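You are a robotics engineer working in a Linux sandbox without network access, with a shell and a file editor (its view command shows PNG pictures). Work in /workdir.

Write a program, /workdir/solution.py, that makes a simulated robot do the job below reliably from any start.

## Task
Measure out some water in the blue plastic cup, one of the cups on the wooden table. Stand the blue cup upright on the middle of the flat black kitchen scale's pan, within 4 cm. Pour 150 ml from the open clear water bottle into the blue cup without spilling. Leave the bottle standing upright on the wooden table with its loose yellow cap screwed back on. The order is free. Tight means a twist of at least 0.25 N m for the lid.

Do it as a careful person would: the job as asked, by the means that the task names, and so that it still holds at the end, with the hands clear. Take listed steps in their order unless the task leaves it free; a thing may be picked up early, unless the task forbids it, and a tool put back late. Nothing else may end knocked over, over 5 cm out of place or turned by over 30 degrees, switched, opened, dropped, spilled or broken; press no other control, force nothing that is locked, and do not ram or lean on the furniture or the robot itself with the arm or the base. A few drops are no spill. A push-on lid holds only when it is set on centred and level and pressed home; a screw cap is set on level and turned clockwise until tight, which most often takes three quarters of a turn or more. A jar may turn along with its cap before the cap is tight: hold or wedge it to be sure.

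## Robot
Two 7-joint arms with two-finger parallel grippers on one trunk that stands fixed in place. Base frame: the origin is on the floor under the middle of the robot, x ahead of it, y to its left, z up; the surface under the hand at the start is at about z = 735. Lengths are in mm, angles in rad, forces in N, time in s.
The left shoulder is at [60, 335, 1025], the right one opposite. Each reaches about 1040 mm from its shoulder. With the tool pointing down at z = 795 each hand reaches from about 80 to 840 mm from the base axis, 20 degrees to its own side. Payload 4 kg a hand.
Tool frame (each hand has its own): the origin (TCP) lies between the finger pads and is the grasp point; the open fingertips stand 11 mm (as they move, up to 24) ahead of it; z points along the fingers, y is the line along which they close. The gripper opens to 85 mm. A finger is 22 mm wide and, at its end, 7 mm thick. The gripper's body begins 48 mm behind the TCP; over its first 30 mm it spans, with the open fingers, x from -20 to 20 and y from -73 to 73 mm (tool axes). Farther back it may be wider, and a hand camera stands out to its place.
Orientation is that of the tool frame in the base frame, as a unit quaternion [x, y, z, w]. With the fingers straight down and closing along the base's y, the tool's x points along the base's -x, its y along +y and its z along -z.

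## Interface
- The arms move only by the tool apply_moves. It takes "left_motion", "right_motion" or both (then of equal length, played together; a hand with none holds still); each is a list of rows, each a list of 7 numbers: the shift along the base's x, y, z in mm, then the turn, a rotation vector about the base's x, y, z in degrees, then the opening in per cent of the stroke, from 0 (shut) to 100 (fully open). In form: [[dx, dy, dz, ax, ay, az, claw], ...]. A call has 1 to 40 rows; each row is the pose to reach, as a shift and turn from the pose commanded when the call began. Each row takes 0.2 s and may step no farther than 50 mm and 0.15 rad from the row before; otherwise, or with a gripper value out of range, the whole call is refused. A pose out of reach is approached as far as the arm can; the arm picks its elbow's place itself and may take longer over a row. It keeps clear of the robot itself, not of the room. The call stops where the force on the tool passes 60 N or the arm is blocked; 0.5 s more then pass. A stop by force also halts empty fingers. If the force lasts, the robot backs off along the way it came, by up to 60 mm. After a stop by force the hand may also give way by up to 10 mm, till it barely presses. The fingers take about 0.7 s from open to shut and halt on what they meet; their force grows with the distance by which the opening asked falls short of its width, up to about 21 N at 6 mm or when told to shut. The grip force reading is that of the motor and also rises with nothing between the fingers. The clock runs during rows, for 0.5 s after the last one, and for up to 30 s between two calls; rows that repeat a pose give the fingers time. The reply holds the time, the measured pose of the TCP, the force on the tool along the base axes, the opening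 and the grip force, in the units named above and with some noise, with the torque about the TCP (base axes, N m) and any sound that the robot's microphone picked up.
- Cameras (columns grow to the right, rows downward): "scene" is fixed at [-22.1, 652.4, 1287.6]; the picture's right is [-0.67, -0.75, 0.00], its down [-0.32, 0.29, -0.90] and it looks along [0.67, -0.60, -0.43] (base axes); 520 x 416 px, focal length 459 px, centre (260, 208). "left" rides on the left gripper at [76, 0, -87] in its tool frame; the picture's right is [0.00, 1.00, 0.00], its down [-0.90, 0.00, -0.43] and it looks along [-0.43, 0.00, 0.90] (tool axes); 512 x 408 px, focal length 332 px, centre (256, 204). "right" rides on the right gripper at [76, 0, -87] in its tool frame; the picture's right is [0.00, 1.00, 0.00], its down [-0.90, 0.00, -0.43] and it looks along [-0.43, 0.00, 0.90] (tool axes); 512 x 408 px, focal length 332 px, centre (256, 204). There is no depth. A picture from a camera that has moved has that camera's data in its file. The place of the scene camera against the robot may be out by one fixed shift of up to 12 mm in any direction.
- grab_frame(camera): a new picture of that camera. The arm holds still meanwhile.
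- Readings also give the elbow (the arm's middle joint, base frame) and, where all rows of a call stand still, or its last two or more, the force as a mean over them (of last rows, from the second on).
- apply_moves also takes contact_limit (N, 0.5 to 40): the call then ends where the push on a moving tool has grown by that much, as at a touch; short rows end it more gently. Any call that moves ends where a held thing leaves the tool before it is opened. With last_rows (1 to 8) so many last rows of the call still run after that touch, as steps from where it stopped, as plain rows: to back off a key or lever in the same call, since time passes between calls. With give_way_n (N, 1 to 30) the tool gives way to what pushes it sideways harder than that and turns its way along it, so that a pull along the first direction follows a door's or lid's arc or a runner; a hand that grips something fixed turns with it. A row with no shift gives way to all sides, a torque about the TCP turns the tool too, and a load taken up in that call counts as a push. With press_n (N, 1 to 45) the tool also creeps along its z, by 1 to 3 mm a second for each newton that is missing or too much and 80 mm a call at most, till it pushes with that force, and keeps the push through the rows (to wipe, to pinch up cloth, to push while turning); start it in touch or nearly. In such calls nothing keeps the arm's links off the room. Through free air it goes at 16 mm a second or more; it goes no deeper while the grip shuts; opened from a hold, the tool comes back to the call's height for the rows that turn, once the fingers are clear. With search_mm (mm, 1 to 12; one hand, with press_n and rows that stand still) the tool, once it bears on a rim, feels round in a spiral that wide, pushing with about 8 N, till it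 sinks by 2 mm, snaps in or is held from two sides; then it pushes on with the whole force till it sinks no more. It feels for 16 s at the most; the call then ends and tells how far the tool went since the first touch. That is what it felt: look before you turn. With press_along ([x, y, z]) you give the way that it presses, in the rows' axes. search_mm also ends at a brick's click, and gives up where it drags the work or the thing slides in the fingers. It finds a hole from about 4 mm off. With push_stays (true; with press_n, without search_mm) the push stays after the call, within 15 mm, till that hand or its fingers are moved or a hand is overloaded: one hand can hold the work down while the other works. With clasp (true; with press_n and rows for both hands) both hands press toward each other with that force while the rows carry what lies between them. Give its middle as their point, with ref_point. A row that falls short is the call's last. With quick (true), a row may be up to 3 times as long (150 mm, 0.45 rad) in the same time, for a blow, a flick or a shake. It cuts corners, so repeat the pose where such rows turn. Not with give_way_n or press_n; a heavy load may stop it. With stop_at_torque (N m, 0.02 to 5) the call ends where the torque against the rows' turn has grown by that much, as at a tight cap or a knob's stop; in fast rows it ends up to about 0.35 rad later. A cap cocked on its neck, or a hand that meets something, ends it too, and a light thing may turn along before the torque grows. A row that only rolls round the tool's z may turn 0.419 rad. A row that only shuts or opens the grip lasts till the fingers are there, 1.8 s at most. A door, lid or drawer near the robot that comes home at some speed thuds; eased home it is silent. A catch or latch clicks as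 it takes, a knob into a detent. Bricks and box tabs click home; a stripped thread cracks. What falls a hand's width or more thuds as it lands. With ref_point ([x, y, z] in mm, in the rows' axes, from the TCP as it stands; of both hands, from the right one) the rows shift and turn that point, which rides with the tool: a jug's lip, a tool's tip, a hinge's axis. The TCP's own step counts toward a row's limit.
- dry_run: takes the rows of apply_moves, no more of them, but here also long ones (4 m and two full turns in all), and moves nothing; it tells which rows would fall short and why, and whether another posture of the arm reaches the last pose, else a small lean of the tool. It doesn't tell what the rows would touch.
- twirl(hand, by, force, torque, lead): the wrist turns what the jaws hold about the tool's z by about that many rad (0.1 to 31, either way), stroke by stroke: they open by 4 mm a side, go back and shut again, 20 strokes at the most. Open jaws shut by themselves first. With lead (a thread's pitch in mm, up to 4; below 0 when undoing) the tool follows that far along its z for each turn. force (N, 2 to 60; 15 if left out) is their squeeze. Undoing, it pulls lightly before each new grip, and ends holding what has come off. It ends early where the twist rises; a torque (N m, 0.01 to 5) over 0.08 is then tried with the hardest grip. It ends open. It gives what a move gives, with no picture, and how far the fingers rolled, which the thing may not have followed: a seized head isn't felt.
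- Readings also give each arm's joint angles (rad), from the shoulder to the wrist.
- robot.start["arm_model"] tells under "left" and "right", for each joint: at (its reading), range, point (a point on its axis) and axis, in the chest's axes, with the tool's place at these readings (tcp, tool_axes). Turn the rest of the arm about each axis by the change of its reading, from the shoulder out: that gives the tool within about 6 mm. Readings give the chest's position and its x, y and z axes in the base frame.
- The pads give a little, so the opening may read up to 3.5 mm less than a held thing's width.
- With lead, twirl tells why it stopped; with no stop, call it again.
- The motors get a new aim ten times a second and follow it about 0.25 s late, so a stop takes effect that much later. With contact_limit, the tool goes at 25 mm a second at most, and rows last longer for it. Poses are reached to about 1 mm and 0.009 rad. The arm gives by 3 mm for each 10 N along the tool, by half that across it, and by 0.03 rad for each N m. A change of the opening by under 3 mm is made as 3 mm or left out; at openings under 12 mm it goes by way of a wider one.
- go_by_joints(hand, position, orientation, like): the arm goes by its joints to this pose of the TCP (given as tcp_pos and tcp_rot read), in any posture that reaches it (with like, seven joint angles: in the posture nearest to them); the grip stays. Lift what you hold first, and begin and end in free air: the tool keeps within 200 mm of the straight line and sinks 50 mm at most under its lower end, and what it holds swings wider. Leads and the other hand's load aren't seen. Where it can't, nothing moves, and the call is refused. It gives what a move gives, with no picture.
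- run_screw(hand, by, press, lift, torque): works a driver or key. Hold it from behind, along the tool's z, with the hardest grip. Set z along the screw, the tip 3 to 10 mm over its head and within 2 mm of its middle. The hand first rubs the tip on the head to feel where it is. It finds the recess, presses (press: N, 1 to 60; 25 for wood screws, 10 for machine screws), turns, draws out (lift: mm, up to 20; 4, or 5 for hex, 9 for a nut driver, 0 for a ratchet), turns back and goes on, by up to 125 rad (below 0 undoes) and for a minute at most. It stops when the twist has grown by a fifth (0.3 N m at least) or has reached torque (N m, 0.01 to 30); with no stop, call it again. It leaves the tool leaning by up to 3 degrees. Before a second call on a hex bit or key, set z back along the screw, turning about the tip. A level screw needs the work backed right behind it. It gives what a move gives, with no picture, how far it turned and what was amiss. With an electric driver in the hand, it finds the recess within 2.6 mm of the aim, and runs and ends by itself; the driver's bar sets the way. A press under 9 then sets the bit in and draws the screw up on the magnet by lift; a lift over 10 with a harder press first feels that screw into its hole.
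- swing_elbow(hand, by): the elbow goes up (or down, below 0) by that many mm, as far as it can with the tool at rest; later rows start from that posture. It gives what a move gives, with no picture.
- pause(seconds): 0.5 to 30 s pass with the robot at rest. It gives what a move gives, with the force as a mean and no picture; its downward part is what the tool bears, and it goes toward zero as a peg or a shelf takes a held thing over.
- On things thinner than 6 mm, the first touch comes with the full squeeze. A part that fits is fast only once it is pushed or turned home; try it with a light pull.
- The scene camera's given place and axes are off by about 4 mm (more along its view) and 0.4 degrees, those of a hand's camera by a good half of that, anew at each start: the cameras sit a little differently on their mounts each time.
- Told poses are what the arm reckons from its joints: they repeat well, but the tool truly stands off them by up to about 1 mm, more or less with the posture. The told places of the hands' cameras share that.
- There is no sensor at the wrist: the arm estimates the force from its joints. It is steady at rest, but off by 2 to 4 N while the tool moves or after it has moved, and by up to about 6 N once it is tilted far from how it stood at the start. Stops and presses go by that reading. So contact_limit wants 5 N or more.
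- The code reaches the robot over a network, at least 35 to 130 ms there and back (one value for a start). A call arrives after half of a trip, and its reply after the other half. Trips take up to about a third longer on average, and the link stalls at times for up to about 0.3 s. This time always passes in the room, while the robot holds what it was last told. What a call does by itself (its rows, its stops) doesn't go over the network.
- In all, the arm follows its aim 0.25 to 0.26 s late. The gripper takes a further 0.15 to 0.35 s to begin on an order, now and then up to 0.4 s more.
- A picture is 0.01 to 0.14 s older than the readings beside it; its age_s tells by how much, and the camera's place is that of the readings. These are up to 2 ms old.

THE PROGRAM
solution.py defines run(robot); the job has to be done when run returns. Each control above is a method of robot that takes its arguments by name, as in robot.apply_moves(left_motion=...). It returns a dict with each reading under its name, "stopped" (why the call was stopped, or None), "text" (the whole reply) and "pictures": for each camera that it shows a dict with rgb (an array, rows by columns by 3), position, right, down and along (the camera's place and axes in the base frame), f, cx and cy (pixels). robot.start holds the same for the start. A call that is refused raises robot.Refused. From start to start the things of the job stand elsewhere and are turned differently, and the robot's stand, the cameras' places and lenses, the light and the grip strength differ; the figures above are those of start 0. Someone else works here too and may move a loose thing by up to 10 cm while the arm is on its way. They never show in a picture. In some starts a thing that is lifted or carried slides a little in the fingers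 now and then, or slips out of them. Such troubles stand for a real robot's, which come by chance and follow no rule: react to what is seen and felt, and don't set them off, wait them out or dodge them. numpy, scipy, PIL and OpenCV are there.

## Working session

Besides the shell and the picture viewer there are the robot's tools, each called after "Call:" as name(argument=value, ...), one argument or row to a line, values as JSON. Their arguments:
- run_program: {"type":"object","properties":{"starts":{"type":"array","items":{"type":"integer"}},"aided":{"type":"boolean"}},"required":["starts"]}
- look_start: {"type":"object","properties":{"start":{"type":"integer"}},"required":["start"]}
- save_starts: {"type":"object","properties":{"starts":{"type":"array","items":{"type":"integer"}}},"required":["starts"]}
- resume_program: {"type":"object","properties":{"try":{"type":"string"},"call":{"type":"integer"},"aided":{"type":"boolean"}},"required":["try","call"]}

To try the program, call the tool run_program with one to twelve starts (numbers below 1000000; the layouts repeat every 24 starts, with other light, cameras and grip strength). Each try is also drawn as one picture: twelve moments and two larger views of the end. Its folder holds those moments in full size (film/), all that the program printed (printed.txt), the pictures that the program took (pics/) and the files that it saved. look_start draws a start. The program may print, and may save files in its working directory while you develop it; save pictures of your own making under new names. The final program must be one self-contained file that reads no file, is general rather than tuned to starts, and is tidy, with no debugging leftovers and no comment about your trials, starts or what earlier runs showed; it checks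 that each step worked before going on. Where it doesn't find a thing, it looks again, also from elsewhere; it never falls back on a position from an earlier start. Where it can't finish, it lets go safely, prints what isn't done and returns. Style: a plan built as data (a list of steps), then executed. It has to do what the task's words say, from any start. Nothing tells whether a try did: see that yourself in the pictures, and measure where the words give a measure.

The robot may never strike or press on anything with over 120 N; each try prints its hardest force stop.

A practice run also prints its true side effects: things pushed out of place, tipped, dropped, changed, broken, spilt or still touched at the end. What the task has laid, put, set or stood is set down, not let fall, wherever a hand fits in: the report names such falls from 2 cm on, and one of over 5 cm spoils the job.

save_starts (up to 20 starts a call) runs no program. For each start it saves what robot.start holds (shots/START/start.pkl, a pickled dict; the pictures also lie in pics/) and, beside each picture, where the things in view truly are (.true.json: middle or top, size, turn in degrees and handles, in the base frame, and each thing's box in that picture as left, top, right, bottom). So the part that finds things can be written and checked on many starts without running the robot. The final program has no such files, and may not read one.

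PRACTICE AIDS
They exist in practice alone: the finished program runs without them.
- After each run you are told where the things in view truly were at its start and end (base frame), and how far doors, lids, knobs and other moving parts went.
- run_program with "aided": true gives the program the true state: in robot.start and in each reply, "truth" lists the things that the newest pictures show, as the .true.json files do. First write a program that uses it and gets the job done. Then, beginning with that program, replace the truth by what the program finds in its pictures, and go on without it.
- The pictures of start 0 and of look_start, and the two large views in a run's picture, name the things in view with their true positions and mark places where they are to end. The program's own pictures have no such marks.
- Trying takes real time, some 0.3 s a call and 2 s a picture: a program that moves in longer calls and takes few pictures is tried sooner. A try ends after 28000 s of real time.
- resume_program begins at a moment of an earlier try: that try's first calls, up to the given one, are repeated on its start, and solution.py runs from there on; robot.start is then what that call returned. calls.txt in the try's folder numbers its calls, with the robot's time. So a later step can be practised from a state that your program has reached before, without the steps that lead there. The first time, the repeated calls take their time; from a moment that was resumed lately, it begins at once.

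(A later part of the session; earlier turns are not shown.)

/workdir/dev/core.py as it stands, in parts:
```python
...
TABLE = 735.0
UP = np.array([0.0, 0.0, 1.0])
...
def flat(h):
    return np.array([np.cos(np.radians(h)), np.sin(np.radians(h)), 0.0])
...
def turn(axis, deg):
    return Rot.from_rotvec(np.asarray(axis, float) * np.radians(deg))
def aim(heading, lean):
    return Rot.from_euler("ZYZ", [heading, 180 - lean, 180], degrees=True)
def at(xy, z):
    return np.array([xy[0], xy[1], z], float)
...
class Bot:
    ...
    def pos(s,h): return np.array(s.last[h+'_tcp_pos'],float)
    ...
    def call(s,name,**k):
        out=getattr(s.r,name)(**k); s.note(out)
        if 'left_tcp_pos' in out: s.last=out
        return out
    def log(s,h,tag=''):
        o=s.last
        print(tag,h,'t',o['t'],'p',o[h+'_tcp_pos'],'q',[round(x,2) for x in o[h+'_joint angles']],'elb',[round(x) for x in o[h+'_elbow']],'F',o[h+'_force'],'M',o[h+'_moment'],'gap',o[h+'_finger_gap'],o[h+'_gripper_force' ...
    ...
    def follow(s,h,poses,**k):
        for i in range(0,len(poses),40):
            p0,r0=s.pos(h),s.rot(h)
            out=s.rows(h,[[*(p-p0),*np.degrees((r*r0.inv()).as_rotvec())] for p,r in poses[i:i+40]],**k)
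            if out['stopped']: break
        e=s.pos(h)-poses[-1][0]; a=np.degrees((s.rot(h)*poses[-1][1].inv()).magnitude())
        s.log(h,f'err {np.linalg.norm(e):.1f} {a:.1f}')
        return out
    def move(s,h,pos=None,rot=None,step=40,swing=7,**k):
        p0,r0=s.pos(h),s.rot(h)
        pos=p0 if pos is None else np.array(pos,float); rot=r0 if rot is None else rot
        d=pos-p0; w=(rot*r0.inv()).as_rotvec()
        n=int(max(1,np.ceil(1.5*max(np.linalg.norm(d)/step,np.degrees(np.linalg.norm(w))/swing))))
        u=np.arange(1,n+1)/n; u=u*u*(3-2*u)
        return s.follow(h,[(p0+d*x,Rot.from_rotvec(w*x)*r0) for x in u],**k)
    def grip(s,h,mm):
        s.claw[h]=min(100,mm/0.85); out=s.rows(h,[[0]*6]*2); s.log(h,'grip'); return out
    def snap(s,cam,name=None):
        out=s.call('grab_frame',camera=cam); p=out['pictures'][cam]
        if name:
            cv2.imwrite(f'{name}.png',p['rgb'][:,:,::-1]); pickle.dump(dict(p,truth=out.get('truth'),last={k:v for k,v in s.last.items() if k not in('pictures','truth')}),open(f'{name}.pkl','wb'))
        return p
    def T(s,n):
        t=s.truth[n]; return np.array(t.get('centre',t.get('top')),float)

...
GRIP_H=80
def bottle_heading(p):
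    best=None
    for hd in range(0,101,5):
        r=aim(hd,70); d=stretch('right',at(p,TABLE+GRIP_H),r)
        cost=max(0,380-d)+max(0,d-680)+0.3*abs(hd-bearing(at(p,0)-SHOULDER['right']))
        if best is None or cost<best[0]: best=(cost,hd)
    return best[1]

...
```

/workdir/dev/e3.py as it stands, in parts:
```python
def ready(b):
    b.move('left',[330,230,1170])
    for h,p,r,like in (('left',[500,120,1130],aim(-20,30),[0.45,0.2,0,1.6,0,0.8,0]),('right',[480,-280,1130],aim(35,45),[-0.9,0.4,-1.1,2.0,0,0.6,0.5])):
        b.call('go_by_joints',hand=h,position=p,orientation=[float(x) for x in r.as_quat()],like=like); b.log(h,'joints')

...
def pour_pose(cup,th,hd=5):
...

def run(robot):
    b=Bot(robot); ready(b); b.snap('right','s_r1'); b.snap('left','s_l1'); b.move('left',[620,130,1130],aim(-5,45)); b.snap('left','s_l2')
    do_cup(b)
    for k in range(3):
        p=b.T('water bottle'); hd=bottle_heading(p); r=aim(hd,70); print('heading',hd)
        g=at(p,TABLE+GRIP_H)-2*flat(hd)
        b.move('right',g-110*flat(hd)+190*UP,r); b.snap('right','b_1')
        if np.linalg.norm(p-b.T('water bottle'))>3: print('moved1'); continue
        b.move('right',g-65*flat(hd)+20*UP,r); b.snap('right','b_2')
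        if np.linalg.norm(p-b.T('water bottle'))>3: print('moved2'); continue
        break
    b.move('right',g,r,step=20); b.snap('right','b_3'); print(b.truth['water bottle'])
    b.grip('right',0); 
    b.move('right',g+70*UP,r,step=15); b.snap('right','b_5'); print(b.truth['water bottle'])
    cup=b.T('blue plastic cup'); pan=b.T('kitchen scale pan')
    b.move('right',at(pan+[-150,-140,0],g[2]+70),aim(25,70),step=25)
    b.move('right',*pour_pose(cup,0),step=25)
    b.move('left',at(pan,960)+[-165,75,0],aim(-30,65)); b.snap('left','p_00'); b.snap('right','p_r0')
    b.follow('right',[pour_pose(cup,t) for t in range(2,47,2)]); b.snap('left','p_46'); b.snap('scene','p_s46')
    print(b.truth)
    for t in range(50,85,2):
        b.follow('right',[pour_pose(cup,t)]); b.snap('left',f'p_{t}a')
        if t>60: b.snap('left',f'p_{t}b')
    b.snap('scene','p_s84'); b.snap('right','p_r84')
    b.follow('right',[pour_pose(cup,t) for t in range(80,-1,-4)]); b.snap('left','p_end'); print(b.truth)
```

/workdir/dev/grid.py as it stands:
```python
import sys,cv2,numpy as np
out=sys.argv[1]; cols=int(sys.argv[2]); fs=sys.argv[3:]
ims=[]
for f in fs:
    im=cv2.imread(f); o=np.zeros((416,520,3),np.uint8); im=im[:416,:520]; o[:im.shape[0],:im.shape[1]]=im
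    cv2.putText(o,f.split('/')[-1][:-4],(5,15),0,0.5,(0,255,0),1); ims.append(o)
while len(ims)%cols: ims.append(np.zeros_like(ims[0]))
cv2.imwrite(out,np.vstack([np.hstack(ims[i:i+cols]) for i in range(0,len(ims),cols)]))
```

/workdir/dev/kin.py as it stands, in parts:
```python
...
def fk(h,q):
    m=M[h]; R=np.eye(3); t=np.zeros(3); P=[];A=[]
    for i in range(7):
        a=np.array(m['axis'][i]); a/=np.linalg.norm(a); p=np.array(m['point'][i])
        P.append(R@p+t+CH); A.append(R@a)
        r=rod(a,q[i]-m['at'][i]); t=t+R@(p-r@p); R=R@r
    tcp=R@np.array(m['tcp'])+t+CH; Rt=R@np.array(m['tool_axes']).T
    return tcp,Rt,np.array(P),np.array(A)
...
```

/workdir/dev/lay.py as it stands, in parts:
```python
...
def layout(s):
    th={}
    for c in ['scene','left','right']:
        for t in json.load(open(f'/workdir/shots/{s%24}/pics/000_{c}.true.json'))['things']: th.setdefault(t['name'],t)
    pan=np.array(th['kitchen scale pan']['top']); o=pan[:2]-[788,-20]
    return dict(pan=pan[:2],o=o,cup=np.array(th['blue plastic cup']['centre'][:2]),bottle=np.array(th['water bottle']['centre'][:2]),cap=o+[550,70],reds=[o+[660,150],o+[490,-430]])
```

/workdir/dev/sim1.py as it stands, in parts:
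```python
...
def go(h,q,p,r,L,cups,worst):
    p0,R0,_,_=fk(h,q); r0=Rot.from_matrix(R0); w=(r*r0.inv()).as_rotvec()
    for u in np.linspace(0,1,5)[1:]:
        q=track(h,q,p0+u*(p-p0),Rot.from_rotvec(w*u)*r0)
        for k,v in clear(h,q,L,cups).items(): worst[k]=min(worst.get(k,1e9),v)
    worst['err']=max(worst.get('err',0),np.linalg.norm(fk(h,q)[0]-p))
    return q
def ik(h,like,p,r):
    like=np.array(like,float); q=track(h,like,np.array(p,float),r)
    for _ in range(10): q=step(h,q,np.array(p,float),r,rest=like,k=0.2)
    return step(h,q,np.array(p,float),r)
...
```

Call:
run_program(
  starts=[0],
  aided=true,
)

```text
start 0: the program ran to its end; ended at 95 s after 97 calls; force stops 0; side effects: water is still touched; picture: runs/006_start0/film.png
truly, at the start (base frame, mm): blue plastic cup middle [861.0, 275.0, 795.0], turned 162.0 degrees; kitchen scale pan top [838.0, -20.0, 753.0], turned -90.0 degrees; water bottle middle [523.0, 6.0, 841.0], turned -110.0 degrees; wooden table extension top [764.0, -160.0, 735.0], turned -90.0 degrees; round file middle [484.0, -214.0, 747.0], turned -78.0 degrees; angle bracket middle [500.0, 110.0, 750.0], turned -65.0 degrees; lid middle [600.0, 70.0, 741.0], turned -90.0 degrees
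truly, at the end (base frame, mm): blue plastic cup middle [837.0, -33.0, 813.0], turned 135.0 degrees; kitchen scale pan top [838.0, -20.0, 753.0], turned -90.0 degrees; water bottle middle [851.0, -160.0, 901.0], turned -175.0 degrees; wooden table extension top [764.0, -160.0, 735.0], turned -90.0 degrees; brass wool tip cleaner middle [890.0, -215.0, 750.0], turned -90.0 degrees; sponge middle [720.0, -180.0, 751.0]; soldering iron middle [853.0, -310.0, 784.0], turned -90.0 degrees; kitchen scale tare button middle [734.0, -75.0, 754.0], slid to -0.0 (shut 0.0, open 2.0); kitchen scale middle [820.0, -20.0, 744.0], turned -90.0 degrees; cup marked SPARE middle [710.0, 150.0, 795.0], turned -90.0 degrees; iron rest middle [870.0, -310.0, 763.0], turned -90.0 degrees; lid middle [600.0, 70.0, 741.0], turned -90.0 degrees; iron cord middle [1040.0, -287.0, 742.0]; circuit board middle [710.0, -350.0, 741.0], turned -90.0 degrees; angle bracket middle [500.0, 110.0, 750.0], turned -65.0 degrees; soldering station middle [960.0, -465.0, 782.0], turned -90.0 degrees
truly, parts that move: kitchen scale tare button slides from 0 (shut) to 2 (open) mm: -0 at the start, -0 to -0 on the way, -0 at the end; station power switch turns from -10 (shut) to 10 (open) degrees: -10 at the start, -10 to -10 on the way, -10 at the end; temperature dial turns from 0 (shut) to 270 (open) degrees: 0 at the start, 0 to 0 on the way, 0 at the end
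'size': [99.0, 97.0, 120.0], 'yaw': -90.0, 'tilt': 0, 'foot_top_z': [735.0, 855.0]}, 'cup marked SCREWS': {'name': 'cup marked SCREWS', 'centre': [540.0, -430.0, 795.0], 'size': [99.0, 97.0, 120.0], 'yaw': -90.0, 'tilt': 0, 'foot_top_z': [735.0, 855.0]}, 'kitchen scale tare button': {'name': 'kitchen scale tare button', 'centre': [734.0, -75.0, 754.0], 'handles': [[734.0, -75.0, 756.0]], 'moves': 'slides', 'axis': [0.0, 0.0, -1.0], 'now': -0.0, 'shut_open': [0.0, 2.0]}, 'kitchen scale': {'name': 'kitchen scale', 'centre': [820.0, -20.0, 744.0], 'size': [170.0, 220.0, 18.0], 'yaw': -90.0, 'tilt': 0, 'foot_top_z': [735.0, 753.0]}, 'drive cabinet': {'name': 'drive cabinet', 'centre': [757.0, 563.0, 905.0], 'size': [215.0, 388.0, 340.0], 'yaw': -73.0, 'tilt': 0, 'foot_top_z': [735.0, 1075.0]}, 'sponge': {'name': 'sponge', 'centre': [720.0, -180.0, 751.0], 'corners': [[769.0, -158.0, 738.0], [681.0, -143.0, 738.0], [671.0, -202.0, 752.0], [759.0, -217.0, 764.0]], 'top_z': 767.0}, 'brass wool tip cleaner': {'name': 'brass wool tip cleaner', 'centre': [890.0, -215.0, 750.0], 'size': [62.0, 62.0, 31.0], 'yaw': -90.0, 'tilt': 0, 'foot_top_z': [735.0, 766.0]}, 'soldering iron': {'name': 'soldering iron', 'centre': [853.0, -310.0, 784.0], 'size': [19.0, 190.0, 19.0], 'yaw': -90.0, 'tilt': 1, 'foot_top_z': [773.0, 795.0]}, 'iron rest': {'name': 'iron rest', 'centre': [870.0, -310.0, 763.0], 'size': [70.0, 150.0, 56.0], 'yaw': -90.0, 'tilt': 0, 'foot_top_z': [735.0, 791.0]}, 'circuit board': {'name': 'circuit board', 'centre': [710.0, -350.0, 741.0], 'size': [80.0, 60.0, 12.0], 'yaw': -90.0, 'tilt': 0, 'foot_top_z': [735.0, 747.0]}, 'iron cord': {'name': 'iron cord', 'centre': [1040.0, -287.0, 742.0], 'corners': [[1108.0, -242.0, 737.0], [1078.0, -152.0, 737.0], [920.0, -401.0, 755.0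], [920.0, -401.0, 755.0]], 'top_z': 783.0}, 'station power switch': {'name': 'station power switch', 'centre': [887.0, -438.0, 765.0], 'handles': [[883.0, -438.0, 764.0]], 'moves': 'turns', 'axis': [0.0, 1.0, 0.0], 'pivot': [888.0, -438.0, 765.0], 'now': -10.0, 'shut_open': [-10.0, 10.0]}, 'soldering station': {'name': 'soldering station', 'centre': [960.0, -465.0, 782.0], 'size': [126.0, 140.0, 95.0], 'yaw': -90.0, 'tilt': 0, 'foot_top_z': [735.0, 830.0]}, 'temperature dial': {'name': 'temperature dial', 'centre': [881.0, -487.0, 769.0], 'handles': [[879.0, -487.0, 769.0]], 'moves': 'turns', 'axis': [1.0, 0.0, 0.0], 'pivot': [889.0, -487.0, 769.0], 'now': 0.0, 'shut_open': [0.0, 270.0]}}
```

```bash
cd /workdir; R=runs/006_start0; cut -c1-165 $R/printed.txt | sed "s/'size[^]]*]//" | head -36; python3 dev/grid.py dev/g.png 4 $R/{c_2,c_4,c_5,c_7,p_00,p_46,p_70a,p_76a,p_80a,p_84b,p_s84,p_r84}.png; python3 -c "
import cv2; im=cv2.imread('/workdir/dev/g.png'); cv2.imwrite('/workdir/dev/g.png',cv2.resize(im,None,fx=.75,fy=.75,interpolation=cv2.INTER_AREA))"
```

```text
err 0.4 0.2 left t 1.4 p [329.9, 230.4, 1170.0] q [-0.05, -0.05, -0.37, 1.51, -0.02, 1.68, 2.83] elb [35, 334, 1445] F [0.3, 0.4, -0.6] M [-0.07, 0.07, -0.01] gap 85
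joints left t 10.8 p [499.5, 120.3, 1130.0] q [0.44, 0.05, -0.05, 1.67, 0.1, 0.9, -0.18] elb [82, 325, 1445] F [-2.6, 1.7, 0.9] M [-0.05, -0.27, -0.17] gap 85.3 0.0 
joints right t 15.2 p [480.0, -280.6, 1130.4] q [-0.64, -0.11, -0.28, 1.98, -0.84, 0.94, 1.36] elb [17, -306, 1443] F [-0.7, 0.3, -2.0] M [0.09, -0.13, -0.25] gap 85
err 0.9 0.3 left t 17.2 p [620.7, 130.0, 1130.5] q [0.52, 0.2, 0.06, 1.65, 0.46, 0.6, -0.68] elb [137, 292, 1437] F [-2.4, 2.3, 0.3] M [-0.14, -0.05, -0.42] gap 85.3
lean 35
err 1.4 0.3 left t 20.2 p [828.1, 226.2, 958.8] q [0.19, 0.81, -0.03, 1.1, 0.31, 0.65, -0.28] elb [360, 278, 1315] F [-1.3, 1.8, 1.3] M [-0.16, -0.08, -0.14] gap 38.
err 0.9 0.3 left t 21.6 p [848.6, 227.1, 894.1] q [0.2, 0.93, 0.01, 1.08, 0.32, 0.56, -0.31] elb [390, 269, 1278] F [-0.5, 1.8, 1.7] M [-0.13, 0.14, -0.17] gap 38.9 
err 0.3 0.5 left t 23.2 p [857.7, 228.9, 849.5] q [0.2, 1.0, 0.02, 1.08, 0.33, 0.48, -0.31] elb [408, 267, 1253] F [-1.2, 0.7, 2.4] M [-0.22, 0.16, -0.13] gap 38.9 0
{'name': 'blue plastic cup', 'centre': [861.0, 275.0, 795.0], , 'yaw': 162.0, 'tilt': 0, 'foot_top_z': [735.0, 855.0]}
grip left t 25.0 p [857.9, 229.0, 850.3] q [0.19, 1.0, 0.01, 1.07, 0.33, 0.49, -0.31] elb [408, 267, 1253] F [-2.0, 1.0, 2.5] M [0.0, -0.26, -0.05] gap 9.7 20.9  
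{'name': 'blue plastic cup', 'centre': [865.0, 271.0, 795.0], , 'yaw': 156.0, 'tilt': 1, 'foot_top_z': [735.0, 856.0]}
err 0.7 0.3 left t 26.6 p [857.5, 228.5, 883.7] q [0.19, 0.96, -0.0, 1.04, 0.31, 0.57, -0.29] elb [399, 271, 1266] F [-1.4, 1.6, 0.2] M [-0.03, -0.08, -0.28] gap 9.4
{'name': 'blue plastic cup', 'centre': [865.0, 266.0, 825.0], , 'yaw': 158.0, 'tilt': 5, 'foot_top_z': [759.0, 891.0]}
err 0.5 0.4 left t 30.9 p [818.5, -62.8, 884.3] q [0.52, 1.1, -0.07, 0.73, 0.33, 0.72, -0.24] elb [389, 150, 1216] F [-2.5, 3.0, 1.4] M [-0.29, -0.07, -0.42] gap 9.4
{'name': 'blue plastic cup', 'centre': [838.0, -30.0, 826.0], , 'yaw': 138.0, 'tilt': 6, 'foot_top_z': [760.0, 892.0]}
err 5.2 0.5 left t 32.3 p [819.2, -63.1, 873.5] q [0.52, 1.12, -0.06, 0.72, 0.33, 0.72, -0.25] elb [391, 147, 1209] F [-4.1, 2.4, 6.2] M [-0.02, 0.0, -0.27] gap 9.4 
{'name': 'blue plastic cup', 'centre': [839.0, -30.0, 815.0], , 'yaw': 138.0, 'tilt': 5, 'foot_top_z': [750.0, 881.0]}
grip left t 34.3 p [819.1, -63.1, 873.5] q [0.52, 1.12, -0.06, 0.73, 0.33, 0.72, -0.25] elb [391, 147, 1209] F [-2.6, 2.4, 1.9] M [-0.22, -0.06, -0.32] gap 33.8 0.0 
{'name': 'blue plastic cup', 'centre': [837.0, -34.0, 813.0], , 'yaw': 136.0, 'tilt': 0, 'foot_top_z': [753.0, 873.0]}
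err 4.7 0.5 left t 36.1 p [809.8, -59.2, 925.0] q [0.51, 1.04, -0.08, 0.73, 0.31, 0.79, -0.21] elb [379, 158, 1238] F [-1.2, 0.9, -0.4] M [0.0, -0.08, -0.24] gap 33.
err 0.7 0.3 left t 38.7 p [668.3, 50.6, 990.0] q [0.53, 0.49, 0.15, 1.89, 0.34, -0.21, -0.37] elb [235, 233, 1395] F [-3.3, 1.6, 1.6] M [0.15, -0.1, -0.35] gap 85.3 
{'name': 'blue plastic cup', 'centre': [837.0, -33.0, 813.0], , 'yaw': 135.0, 'tilt': 0, 'foot_top_z': [753.0, 873.0]}
err 0.9 0.4 left t 41.9 p [449.3, 229.5, 1129.7] q [0.41, -0.25, 0.06, 2.04, 0.2, 0.67, -0.27] elb [-34, 376, 1432] F [-2.6, 1.6, 1.8] M [0.0, -0.1, -0.13] gap 85.3 
heading 70
err 0.8 0.3 right t 44.5 p [484.7, -98.5, 1004.6] q [-0.47, 0.55, -0.45, 2.21, -1.58, 0.94, 2.69] elb [249, -433, 1386] F [2.5, 0.8, -1.2] M [0.02, -0.11, 0.17] gap 
err 0.6 0.3 right t 47.3 p [500.0, -57.3, 835.5] q [0.27, 1.02, 0.37, 2.2, -1.97, 1.52, 3.06] elb [408, -239, 1243] F [1.5, 2.4, 0.1] M [-0.06, -0.03, -0.05] gap 85.
err 1.0 0.4 right t 49.3 p [522.2, 4.0, 814.0] q [0.38, 1.07, 0.29, 2.09, -2.13, 1.44, 3.0] elb [405, -198, 1226] F [1.3, 2.4, -0.5] M [-0.03, -0.05, -0.17] gap 85.3
{'name': 'water bottle', 'centre': [523.0, 6.0, 841.0], , 'yaw': -110.0, 'tilt': 0, 'foot_top_z': [735.0, 948.0]}
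grip right t 51.6 p [522.3, 3.8, 814.4] q [0.38, 1.07, 0.29, 2.09, -2.12, 1.44, 3.0] elb [405, -198, 1226] F [1.4, 2.8, -0.5] M [0.0, -0.08, -0.13] gap 61.2 20.4  
err 0.4 0.3 right t 53.8 p [522.5, 4.4, 884.7] q [0.4, 0.88, 0.33, 2.13, -2.05, 1.36, 2.88] elb [361, -210, 1293] F [3.0, 2.5, -6.4] M [0.37, -0.02, 0.06] gap 61.2 2
{'name': 'water bottle', 'centre': [523.0, 7.0, 912.0], , 'yaw': -110.0, 'tilt': 1, 'foot_top_z': [805.0, 1019.0]}
err 0.7 0.3 right t 57.4 p [687.7, -160.4, 884.5] q [0.48, 0.91, 0.5, 2.14, -2.73, 1.21, 2.69] elb [359, -181, 1281] F [0.7, 2.1, -4.6] M [-0.1, 0.12, -0.37] gap 61.
err 0.9 0.3 right t 60.2 p [848.3, -159.6, 875.0] q [0.74, 1.16, 0.81, 1.61, -3.08, 0.62, 2.33] elb [350, -72, 1188] F [-1.2, 0.5, -4.4] M [-0.31, -0.03, -0.15] gap 
err 0.7 0.5 left t 63.4 p [672.8, 55.4, 959.5] q [0.24, 0.62, -0.14, 2.02, 0.19, -0.62, -0.01] elb [299, 276, 1367] F [-5.2, 2.3, 0.6] M [-0.11, -0.4, 0.03] gap 85.3
err 0.6 0.2 right t 69.2 p [848.5, -160.8, 873.2] q [1.06, 1.66, 1.49, 1.52, -2.74, 0.33, 1.97] elb [273, 30, 980] F [0.0, 0.1, -3.5] M [-0.2, 0.13, -0.1] gap 61.2 2
{'blue plastic cup': {'name': 'blue plastic cup', 'centre': [837.0, -33.0, 813.0], , 'yaw': 135.0, 'tilt': 0, 'foot_top_z': [753.0, 873.0]
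```

View /workdir/dev/g.png

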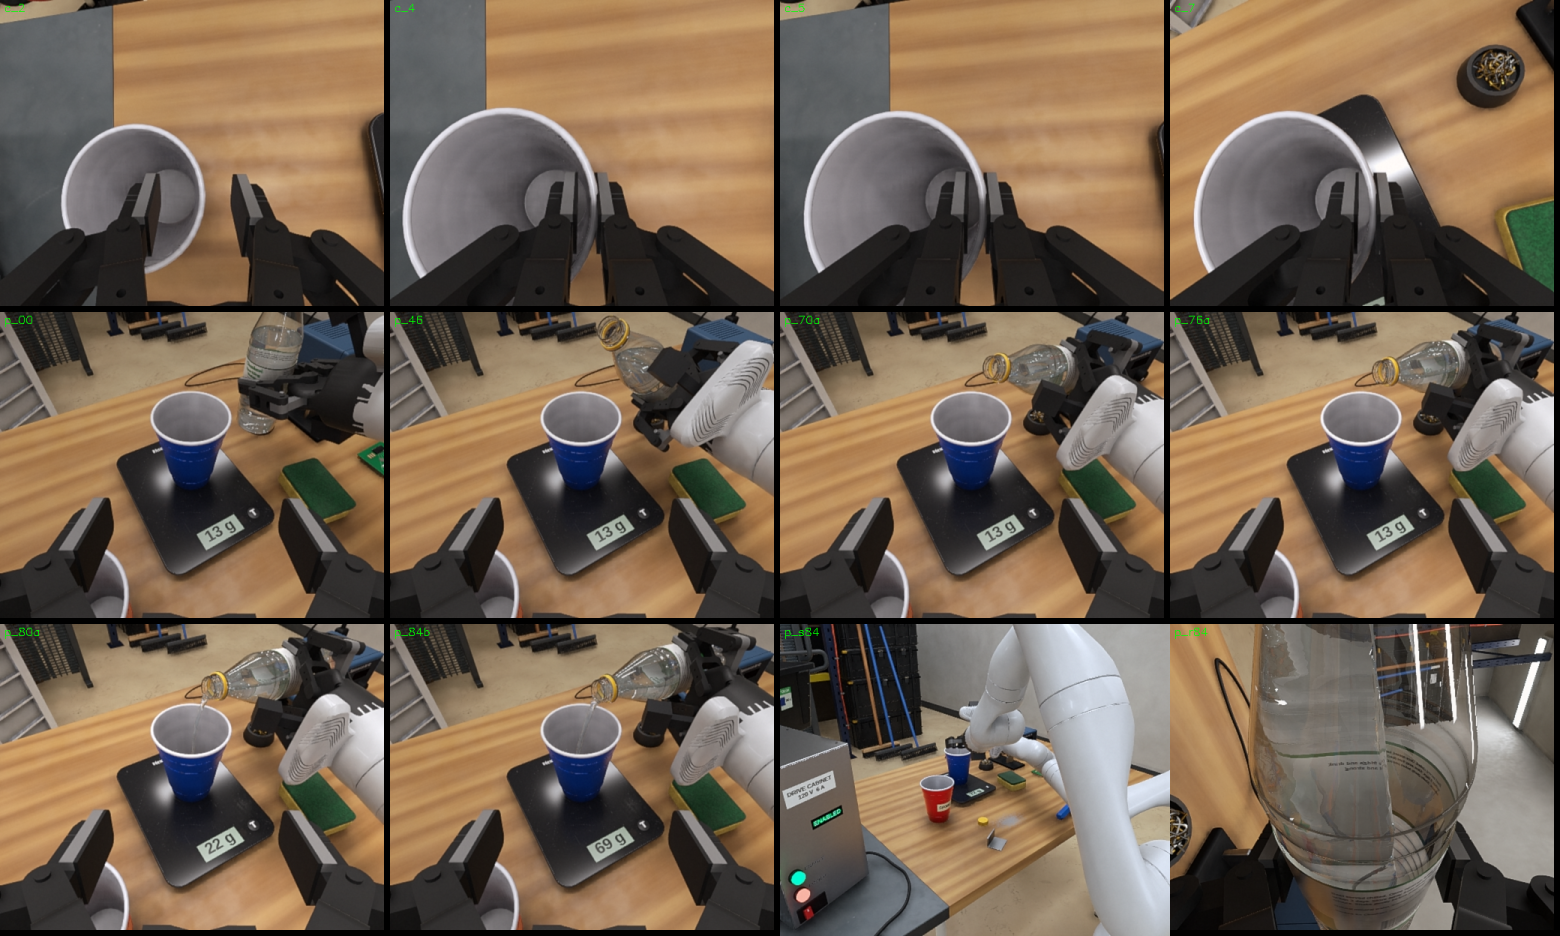

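```bash
cd /workdir
cat > dev/vis0.py <<'E'
import numpy as np,cv2,pickle,glob,json
def proj(p,X):
    d=np.asarray(X,float)-p['position']; z=d@p['along']
    return np.stack([p['cx']+p['f']*(d@p['right'])/z,p['cy']+p['f']*(d@p['down'])/z],-1)
def plane(p,c,u,v,w,h,k):
    a,b=np.meshgrid((np.arange(w)-w/2+.5)/k,(np.arange(h)-h/2+.5)/k)
    uv=(proj(p,np.array(c)+a[...,None]*np.array(u)+b[...,None]*np.array(v))-.5).astype(np.float32)
    return cv2.remap(p['rgb'],uv[...,0],uv[...,1],cv2.INTER_CUBIC)
def load(f):
    p=json.load(open(f[:-4]+'.json')); p={k:(np.array(v) if isinstance(v,list) else v) for k,v in p.items()}; p['rgb']=cv2.imread(f)[:,:,::-1].copy(); return p
E
cat > dev/z.py <<'E'
from vis0 import *
fs=['p_46']+[f'p_{t}{x}' for t in range(74,85,2) for x in 'ab']+['p_end']
ims=[]
for f in fs:
    p=pickle.load(open(f'../runs/006_start0/{f}.pkl','rb'))
    im=plane(p,[734,-10,753],[0,-1,0],[-1,0,0],360,160,4)[:,:,::-1].copy(); cv2.putText(im,f"{f} {p['last']['t']} {p['age_s']}",(2,12),0,.45,(0,255,0)); ims.append(im)
while len(ims)%4: ims.append(ims[0]*0)
cv2.imwrite('g.png',np.vstack([np.hstack(ims[i:i+4]) for i in range(0,len(ims),4)]))
E
cd dev; python3 z.py; fc-list | head -20; find / -name "*.ttf" 2>/dev/null | head
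```

```text
(no output)
```

View /workdir/dev/g.png

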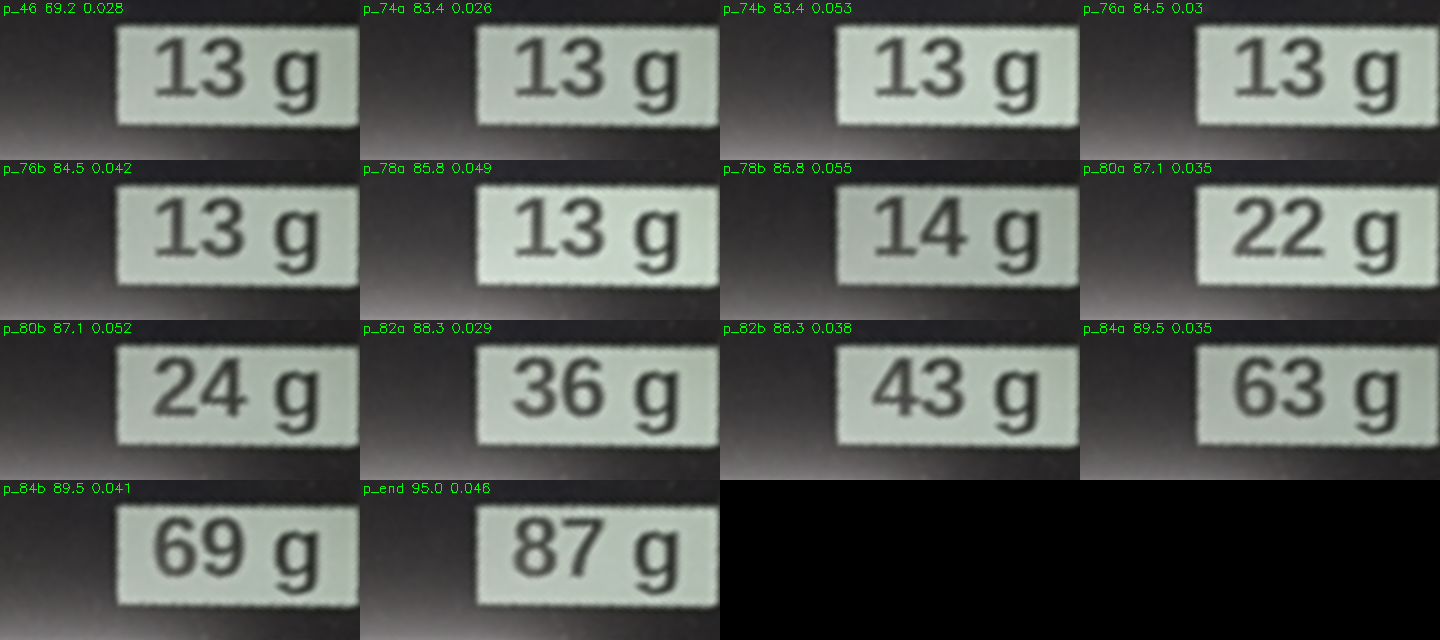

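```bash
cd /workdir; tail -8 runs/006_start0/calls.txt; python3 - <<'E'
s=open('/workdir/dev/e3.py').read()
s=s[:s.index('def run(robot)')]+'''
def run(robot):
    b=Bot(robot); cup=np.array([837.,-33,813]); print(robot.start.keys())
    b.call('pause',seconds=0.5)
    k=0
    for t in (85,86,87,88):
        b.follow('right',[pour_pose(cup,t)])
        for i in range(8): b.snap('left',f'q_{k:02d}'); k+=1
    for i in range(12): b.call('pause',seconds=0.5); b.snap('left',f'q_{k:02d}'); k+=1
    b.follow('right',[pour_pose(cup,t) for t in range(84,60,-4)]); b.snap('left',f'q_{k:02d}')
'''
open('/workdir/solution.py','w').write(open('/workdir/dev/core.py').read()+s)
E
```

```text
90 88.6 s grab_frame
91 89.5 s apply_moves
92 89.6 s grab_frame
93 89.7 s grab_frame
94 89.9 s grab_frame
95 90.1 s grab_frame
96 95.0 s apply_moves
97 95.1 s grab_frame
```

Call:
resume_program(
  try="006_start0",
  call=91,
)

```text
start 0: the program ran to its end; ended at 116 s after 63 calls; force stops 0; side effects: water tipped; water is still touched; picture: runs/007_start0/film.png
truly, at the start (base frame, mm): blue plastic cup middle [861.0, 275.0, 795.0], turned 162.0 degrees; kitchen scale pan top [838.0, -20.0, 753.0], turned -90.0 degrees; water bottle middle [523.0, 6.0, 841.0], turned -110.0 degrees; wooden table extension top [764.0, -160.0, 735.0], turned -90.0 degrees; round file middle [484.0, -214.0, 747.0], turned -78.0 degrees; angle bracket middle [500.0, 110.0, 750.0], turned -65.0 degrees; lid middle [600.0, 70.0, 741.0], turned -90.0 degrees
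truly, at the end (base frame, mm): blue plastic cup middle [837.0, -33.0, 813.0], turned 135.0 degrees; kitchen scale pan top [838.0, -20.0, 753.0], turned -90.0 degrees; water bottle middle [850.0, -156.0, 882.0], turned -175.0 degrees; wooden table extension top [764.0, -160.0, 735.0], turned -90.0 degrees; brass wool tip cleaner middle [890.0, -215.0, 750.0], turned -90.0 degrees; sponge middle [720.0, -180.0, 751.0]; iron rest middle [870.0, -310.0, 763.0], turned -90.0 degrees; cup marked SPARE middle [710.0, 150.0, 795.0], turned -90.0 degrees; kitchen scale tare button middle [734.0, -75.0, 754.0], slid to -0.0 (shut 0.0, open 2.0); kitchen scale middle [820.0, -20.0, 744.0], turned -90.0 degrees; lid middle [600.0, 70.0, 741.0], turned -90.0 degrees; circuit board middle [710.0, -350.0, 741.0], turned -90.0 degrees; iron cord middle [1040.0, -287.0, 742.0]; angle bracket middle [500.0, 110.0, 750.0], turned -65.0 degrees; soldering station middle [960.0, -465.0, 782.0], turned -90.0 degrees; temperature dial middle [881.0, -487.0, 769.0], turned to 0.0 degrees (shut 0.0, open 270.0)
truly, parts that move: kitchen scale tare button slides from 0 (shut) to 2 (open) mm: -0 at the start, -0 to -0 on the way, -0 at the end; temperature dial turns from 0 (shut) to 270 (open) degrees: 0 at the start, 0 to 0 on the way, 0 at the end
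dict_keys(['stopped', 'text', 't', 'left_tcp_pos', 'left_tcp_rot', 'left_force', 'left_moment', 'left_finger_gap', 'left_gripper_force', 'left_joint angles', 'left_elbow', 'right_tcp_pos', 'right_tcp_rot', 'right_force', 'right_moment', 'right_finger_gap', 'right_gripper_force', 'right_joint angles', 'right_elbow', "right joints allow a turn about the tool's z of", 'chest position', 'chest axes', 'pictures', 'arm_model'])
err 0.7 0.3 right t 91.4 p [850.3, -186.0, 901.8] q [1.07, 1.9, 1.71, 1.49, -2.62, 0.18, 2.19] elb [261, 12, 883] F [0.2, -0.1, -4.0] M [-0.29, -0.1, -0.07] gap 61.2 21.1  
err 0.4 0.5 right t 93.5 p [850.3, -186.1, 903.2] q [1.07, 1.91, 1.73, 1.49, -2.61, 0.18, 2.19] elb [261, 10, 877] F [-0.3, 0.0, -3.4] M [-0.44, -0.25, -0.1] gap 61.2 20.9  
err 0.6 0.6 right t 95.7 p [850.6, -186.7, 904.8] q [1.07, 1.9, 1.71, 1.49, -2.59, 0.17, 2.2] elb [262, 12, 884] F [-1.4, 0.1, -2.9] M [-0.3, 0.06, -0.03] gap 61.2 20.7  
err 0.6 0.4 right t 97.6 p [850.5, -185.7, 905.8] q [1.07, 1.92, 1.74, 1.49, -2.6, 0.18, 2.19] elb [261, 8, 874] F [0.3, -0.4, -4.0] M [-0.24, -0.28, 0.02] gap 61.2 20.9  
err 0.8 0.4 right t 116.1 p [849.1, -179.7, 871.5] q [1.07, 1.8, 1.59, 1.5, -2.71, 0.26, 2.07] elb [266, 22, 921] F [-1.9, 0.5, -2.1] M [-0.1, -0.11, 0.09] gap 61.2 20.7
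```

```bash
cd /workdir/dev; cat > z.py <<'E'
from vis0 import *
ims=[]
for f in sorted(glob.glob('../runs/007_start0/q_*.pkl')):
    p=pickle.load(open(f,'rb'))
    im=plane(p,[734,-25,753],[0,-1,0],[-1,0,0],170,80,2.4)[:,:,::-1].copy(); cv2.putText(im,f"{f[-6:-4]} {p['last']['t']}",(2,10),0,.4,(0,255,0)); ims.append(im)
while len(ims)%8: ims.append(ims[0]*0)
cv2.imwrite('g.png',np.vstack([np.hstack(ims[i:i+8]) for i in range(0,len(ims),8)]))
E
python3 z.py; awk '{print $2}' ../runs/007_start0/calls.txt | tail -64 | tr '\n' ' '
```

```text
89.5 90.6 91.4 91.6 91.8 91.9 92.1 92.2 92.4 92.5 92.7 93.5 93.7 93.8 94.0 94.2 94.3 94.5 94.6 94.8 95.7 95.8 95.9 96.1 96.2 96.3 96.5 96.7 96.8 97.6 97.8 97.9 98.0 98.2 98.4 98.5 98.7 98.8 100.0 100.1 101.2 101.3 102.5 102.6 103.7 103.9 105.0 105.2 106.3 106.4 107.6 107.7 108.9 109.0 110.2 110.3 111.4 111.5 112.7 112.8 114.0 114.2 116.1 116.3 
```

View /workdir/dev/g.png

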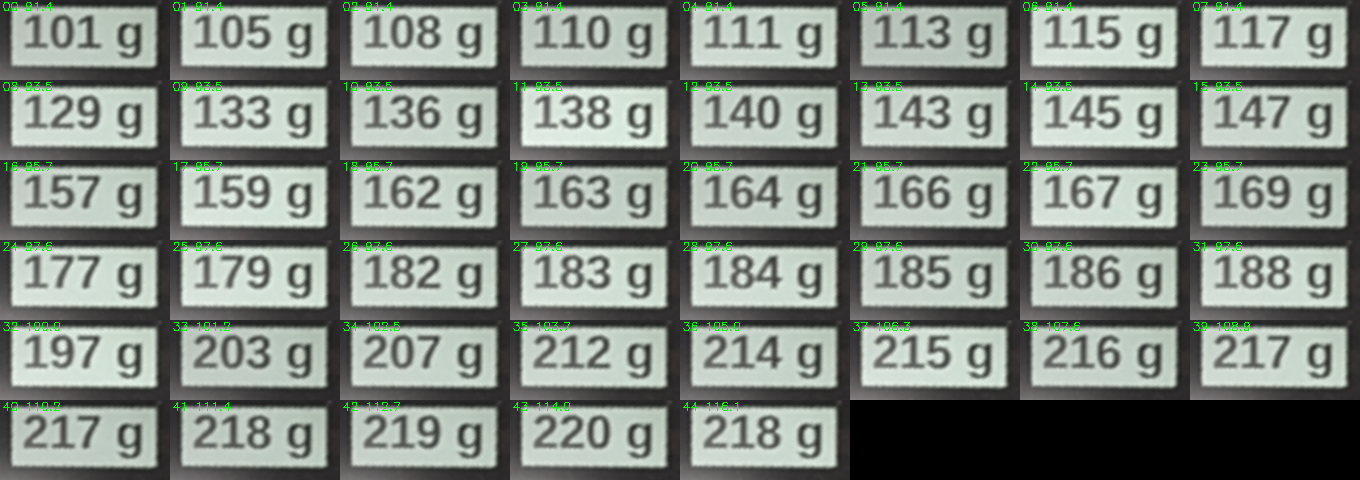

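```bash
cd /workdir/dev
cat > sim2.py <<'E'
from sim1 import *
for P,R,like in [([500,-220,1080],aim(50,55),[-0.9,0.9,-1.3,2.0,0.2,0.3,0.9]),([500,-220,1080],aim(50,55),[-0.8,0.7,-1.0,2.0,0.0,0.3,0.9])]:
    q0=ik('right',like,P,R); print(q0,fk('right',q0)[2][3])
    for s in [0,1,2,7,9,10,12,17,19,23]:
        L=layout(s); w={}
        hd=bottle_heading(L['bottle']); r=aim(hd,70); g=at(L['bottle'],815)
        q=go('right',q0,g-110*flat(hd)+190*UP,r,L,L['reds'],w)
        q=go('right',q,g-75*flat(hd)+20*UP,r,L,L['reds'],w)
        q=qg=go('right',q,g,r,L,L['reds'],w); e=fk('right',q)[2][3]
        q=go('right',q,g+70*UP,r,L,L['reds'],w)
        q=go('right',q,at(L['pan']+[0,-140],885),aim(10,70),L,L['reds'],w)
        q=qp=go('right',q,at(L['pan']+[0,-150],925),turn(flat(10),-95)*aim(10,70),L,L['reds'],w); e2=fk('right',q)[2][3]
        q=go('right',q,at(L['pan']+[0,-140],885),aim(10,70),L,L['reds'],w)
        sp=L['pan']+[-270,-50]; h2=bottle_heading(sp)
        q=go('right',q,at(sp,885),aim(h2,70),L,L['reds'],w)
        q=go('right',q,at(sp,815),aim(h2,70),L,L['reds'],w)
        print(s,hd,h2,{k:round(v) for k,v in w.items()},qg,e.round(),e2.round(),q)
E
python3 sim2.py
```

```text
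[-1.39  0.68 -1.69  2.09  0.08  0.37  0.77] [  94.39 -588.72 1355.02]
0 70 65 {'cab': 437, 'cup': 60, 'lim': 31, 'err': 0} [-0.54  1.52 -1.09  2.06  0.43 -0.31  1.2 ] [ 416. -554. 1050.] [ 434. -233. 1191.] [-0.72  1.55 -1.13  2.    0.5  -0.18  1.18]
1 50 75 {'cab': 250, 'cup': 29, 'lim': 11, 'err': 0} [ 0.06  1.31 -0.82  2.07  0.12 -1.07  0.86] [ 465. -314. 1137.] [ 418. -222. 1218.] [-0.95  1.73 -1.32  1.99  0.97  0.29  0.91]
2 45 75 {'cab': 245, 'cup': 30, 'lim': 16, 'err': 0} [ 0.27  1.26 -0.73  1.97 -0.05 -1.13  0.74] [ 446. -230. 1159.] [ 398. -167. 1214.] [-0.81  1.65 -1.24  2.01  1.19  0.11  0.62]
7 90 75 {'cab': 473, 'cup': 31, 'lim': 44, 'err': 0} [-0.87  1.66 -1.25  2.    0.54  0.39  1.37] [ 325. -656.  992.] [ 436. -277. 1206.] [-0.93  1.64 -1.23  1.99  0.57  0.21  1.27]
9 100 80 {'cab': 456, 'cup': 23, 'lim': 30, 'err': 0} [-0.85  1.67 -1.23  2.11  0.59  0.44  1.37] [ 329. -651.  988.] [ 435. -279. 1209.] [-0.97  1.65 -1.22  2.06  0.61  0.26  1.28]
10 65 75 {'cab': 473, 'cup': 23, 'lim': 42, 'err': 0} [-0.95  1.6  -1.18  2.02  0.5   0.03  1.28] [ 297. -678. 1020.] [ 437. -280. 1205.] [-0.92  1.64 -1.23  1.99  0.55  0.2   1.29]
12 55 60 {'cab': 473, 'cup': 25, 'lim': 32, 'err': 0} [-0.73  1.51 -1.08  2.03  0.42 -0.35  1.18] [ 366. -618. 1055.] [ 430. -202. 1180.] [-0.53  1.48 -1.04  2.06  0.4  -0.48  1.14]
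17 100 80 {'cab': 462, 'cup': 23, 'lim': 32, 'err': 0} [-0.86  1.68 -1.26  2.05  0.57  0.51  1.39] [ 325. -655.  983.] [ 435. -279. 1210.] [-0.97  1.65 -1.22  2.06  0.61  0.26  1.28]
19 75 80 {'cab': 473, 'cup': -3, 'lim': 34, 'err': 0} [-1.12  1.66 -1.24  2.03  0.56  0.35  1.35] [ 233. -713.  993.] [ 435. -281. 1209.] [-0.97  1.65 -1.22  2.06  0.6   0.26  1.29]
23 65 80 {'cab': 473, 'cup': -32, 'lim': 33, 'err': 0} [-1.4   1.68 -1.27  2.02  0.58  0.47  1.36] [ 123. -744.  983.] [ 434. -278. 1210.] [-0.97  1.65 -1.22  2.06  0.62  0.26  1.28]
[-1.4   0.64 -1.65  2.09 -0.07  0.37  0.91] [  89.88 -576.12 1364.93]
0 70 65 {'cab': 437, 'cup': 59, 'lim': 31, 'err': 0} [-0.56  1.56 -1.13  2.06  0.3  -0.3   1.36] [ 412. -560. 1036.] [ 444. -258. 1182.] [-0.73  1.57 -1.15  2.    0.34 -0.16  1.35]
1 50 75 {'cab': 250, 'cup': 31, 'lim': 11, 'err': 0} [ 0.02  1.36 -0.89  2.07  0.1  -1.06  0.95] [ 470. -331. 1118.] [ 425. -244. 1215.] [-0.94  1.68 -1.27  1.99  0.8   0.24  1.06]
2 45 75 {'cab': 245, 'cup': 31, 'lim': 16, 'err': 0} [ 0.23  1.29 -0.8   1.97 -0.05 -1.14  0.82] [ 454. -244. 1145.] [ 407. -185. 1213.] [-0.8   1.63 -1.22  2.01  1.    0.08  0.8 ]
7 90 75 {'cab': 473, 'cup': 31, 'lim': 44, 'err': 0} [-0.85  1.62 -1.21  2.    0.39  0.36  1.51] [ 329. -653. 1009.] [ 443. -302. 1197.] [-0.92  1.61 -1.2   1.99  0.4   0.19  1.44]
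9 100 80 {'cab': 456, 'cup': 23, 'lim': 30, 'err': 0} [-0.84  1.63 -1.19  2.11  0.45  0.41  1.51] [ 335. -648. 1007.] [ 442. -302. 1199.] [-0.96  1.62 -1.19  2.07  0.44  0.24  1.44]
10 65 75 {'cab': 473, 'cup': 23, 'lim': 42, 'err': 0} [-0.95  1.59 -1.17  2.02  0.34  0.02  1.44] [ 297. -678. 1021.] [ 444. -304. 1196.] [-0.92  1.61 -1.2   1.99  0.38  0.19  1.45]
12 55 60 {'cab': 473, 'cup': 25, 'lim': 32, 'err': 0} [-0.75  1.55 -1.12  2.03  0.29 -0.34  1.34] [ 361. -624. 1039.] [ 440. -224. 1171.] [-0.56  1.53 -1.1   2.06  0.28 -0.46  1.3 ]
17 100 80 {'cab': 462, 'cup': 23, 'lim': 32, 'err': 0} [-0.85  1.63 -1.21  2.05  0.44  0.48  1.53] [ 331. -651. 1004.] [ 442. -302. 1200.] [-0.96  1.62 -1.19  2.07  0.44  0.24  1.44]
19 75 80 {'cab': 473, 'cup': -3, 'lim': 34, 'err': 0} [-1.11  1.62 -1.2   2.03  0.41  0.33  1.5 ] [ 238. -711. 1009.] [ 442. -304. 1199.] [-0.96  1.62 -1.19  2.07  0.43  0.24  1.46]
23 65 80 {'cab': 473, 'cup': -32, 'lim': 33, 'err': 0} [-1.38  1.63 -1.22  2.02  0.43  0.43  1.5 ] [ 130. -745. 1004.] [ 442. -302. 1199.] [-0.96  1.62 -1.19  2.07  0.44  0.24  1.44]
```

```bash
cd /workdir; python3 - <<'E'
s=open('/workdir/dev/e3.py').read()
s=s[:s.index('def run(robot)')].replace("('right',[480,-280,1130],aim(35,45),[-0.9,0.4,-1.1,2.0,0,0.6,0.5])","('right',[500,-220,1080],aim(50,55),[-1.39,0.68,-1.69,2.09,0.08,0.37,0.77])")
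open('/workdir/dev/lib3.py','w').write(s)
E
cat > dev/e4.py <<'E'
def show(b,*names):
    for n in names:
        t=b.truth[n]; print('   ',n,t['centre'],t['yaw'],t['tilt'],t['foot_top_z'])
def run(robot):
    b=Bot(robot); ready(b); b.snap('right','s_r1'); b.snap('left','s_l1'); b.move('left',[450,230,1130],aim(-10,40))
    for k in range(3):
        p=b.T('water bottle'); hd=bottle_heading(p); r=aim(hd,70); print('heading',hd)
        g=at(p,TABLE+GRIP_H)-2*flat(hd)
        b.move('right',g-110*flat(hd)+190*UP,r); b.snap('right','b_1')
        if np.linalg.norm(p-b.T('water bottle'))>3: print('moved1'); continue
        b.move('right',g-65*flat(hd)+20*UP,r); b.snap('right','b_2')
        if np.linalg.norm(p-b.T('water bottle'))>3: print('moved2'); continue
        break
    b.move('right',g,r,step=20); b.snap('right','b_3'); show(b,'water bottle')
    b.grip('right',0); 
    b.move('right',g+70*UP,r,step=15); b.snap('right','b_5'); show(b,'water bottle')
    pan=b.T('kitchen scale pan'); sp=pan+[-270,-70,0]; hd=bottle_heading(sp)
    b.move('right',at(sp,g[2]+70),aim(hd,70),step=25)
    b.move('right',at(sp,g[2]+8),step=25)
    b.move('right',at(sp,g[2]-8),step=4,contact_limit=6); b.snap('right'); show(b,'water bottle')
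    b.grip('right',74); b.grip('right',0); b.snap('right'); show(b,'water bottle')
    c=b.T('lid')
    b.move('left',at(c,1060),aim(110,0)); b.snap('left','k_0')
    b.claw['left']=70
    for k in range(3):
        c=b.T('lid')
        b.move('left',at(c,870),aim(110,0)); b.snap('left','k_1')
        if np.linalg.norm(c-b.T('lid'))>3: print('moved1'); continue
        b.move('left',at(c,795),aim(110,0)); b.snap('left','k_2')
        if np.linalg.norm(c-b.T('lid'))>3: print('moved2'); continue
        break
    b.move('left',at(c,760),aim(110,0),step=15); b.snap('left','k_3'); show(b,'lid')
    b.grip('left',0); b.snap('left','k_4'); show(b,'lid')
    b.move('left',at(c,1020),aim(110,0)); b.snap('left','k_5'); show(b,'lid')
    n=b.T('water bottle')
    b.move('left',at(n,1020),aim(-60+180,0)); b.snap('left','n_1'); 
    b.move('left',at(n,1020),aim(30,0)); b.snap('left','n_2'); 
    b.move('left',at(n,1020),aim(-60,0)); b.snap('left','n_3'); 
    b.move('left',at(n,1020),aim(30,0))
    b.move('left',at(n,985),aim(30,0)); b.snap('left','n_4'); show(b,'lid','water bottle')
    b.move('left',at(n,955),step=3,contact_limit=6); b.snap('left','n_5'); show(b,'lid','water bottle')
    for k in range(3):
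        out=b.call('twirl',hand='left',by=12,force=15,torque=0.4,lead=3.0); b.log('left'); print([l for l in out['text'].split('\n') if not l.startswith(('left_','right_','chest'))])
        b.snap('left',f'n_{6+k}'); show(b,'lid','water bottle')
        break
    b.snap('scene','n_s')
    b.claw['left']=70
    b.move('left',b.pos('left')+70*UP); b.snap('left','n_9')
    b.grip('right',85); b.move('right',b.pos('right')-80*flat(hd)+25*UP); b.move('right',b.pos('right')-30*flat(hd)+130*UP); b.snap('right','n_10'); show(b,'lid','water bottle')
E
cat dev/core.py dev/lib3.py dev/e4.py > solution.py
```

```text
(no output)
```

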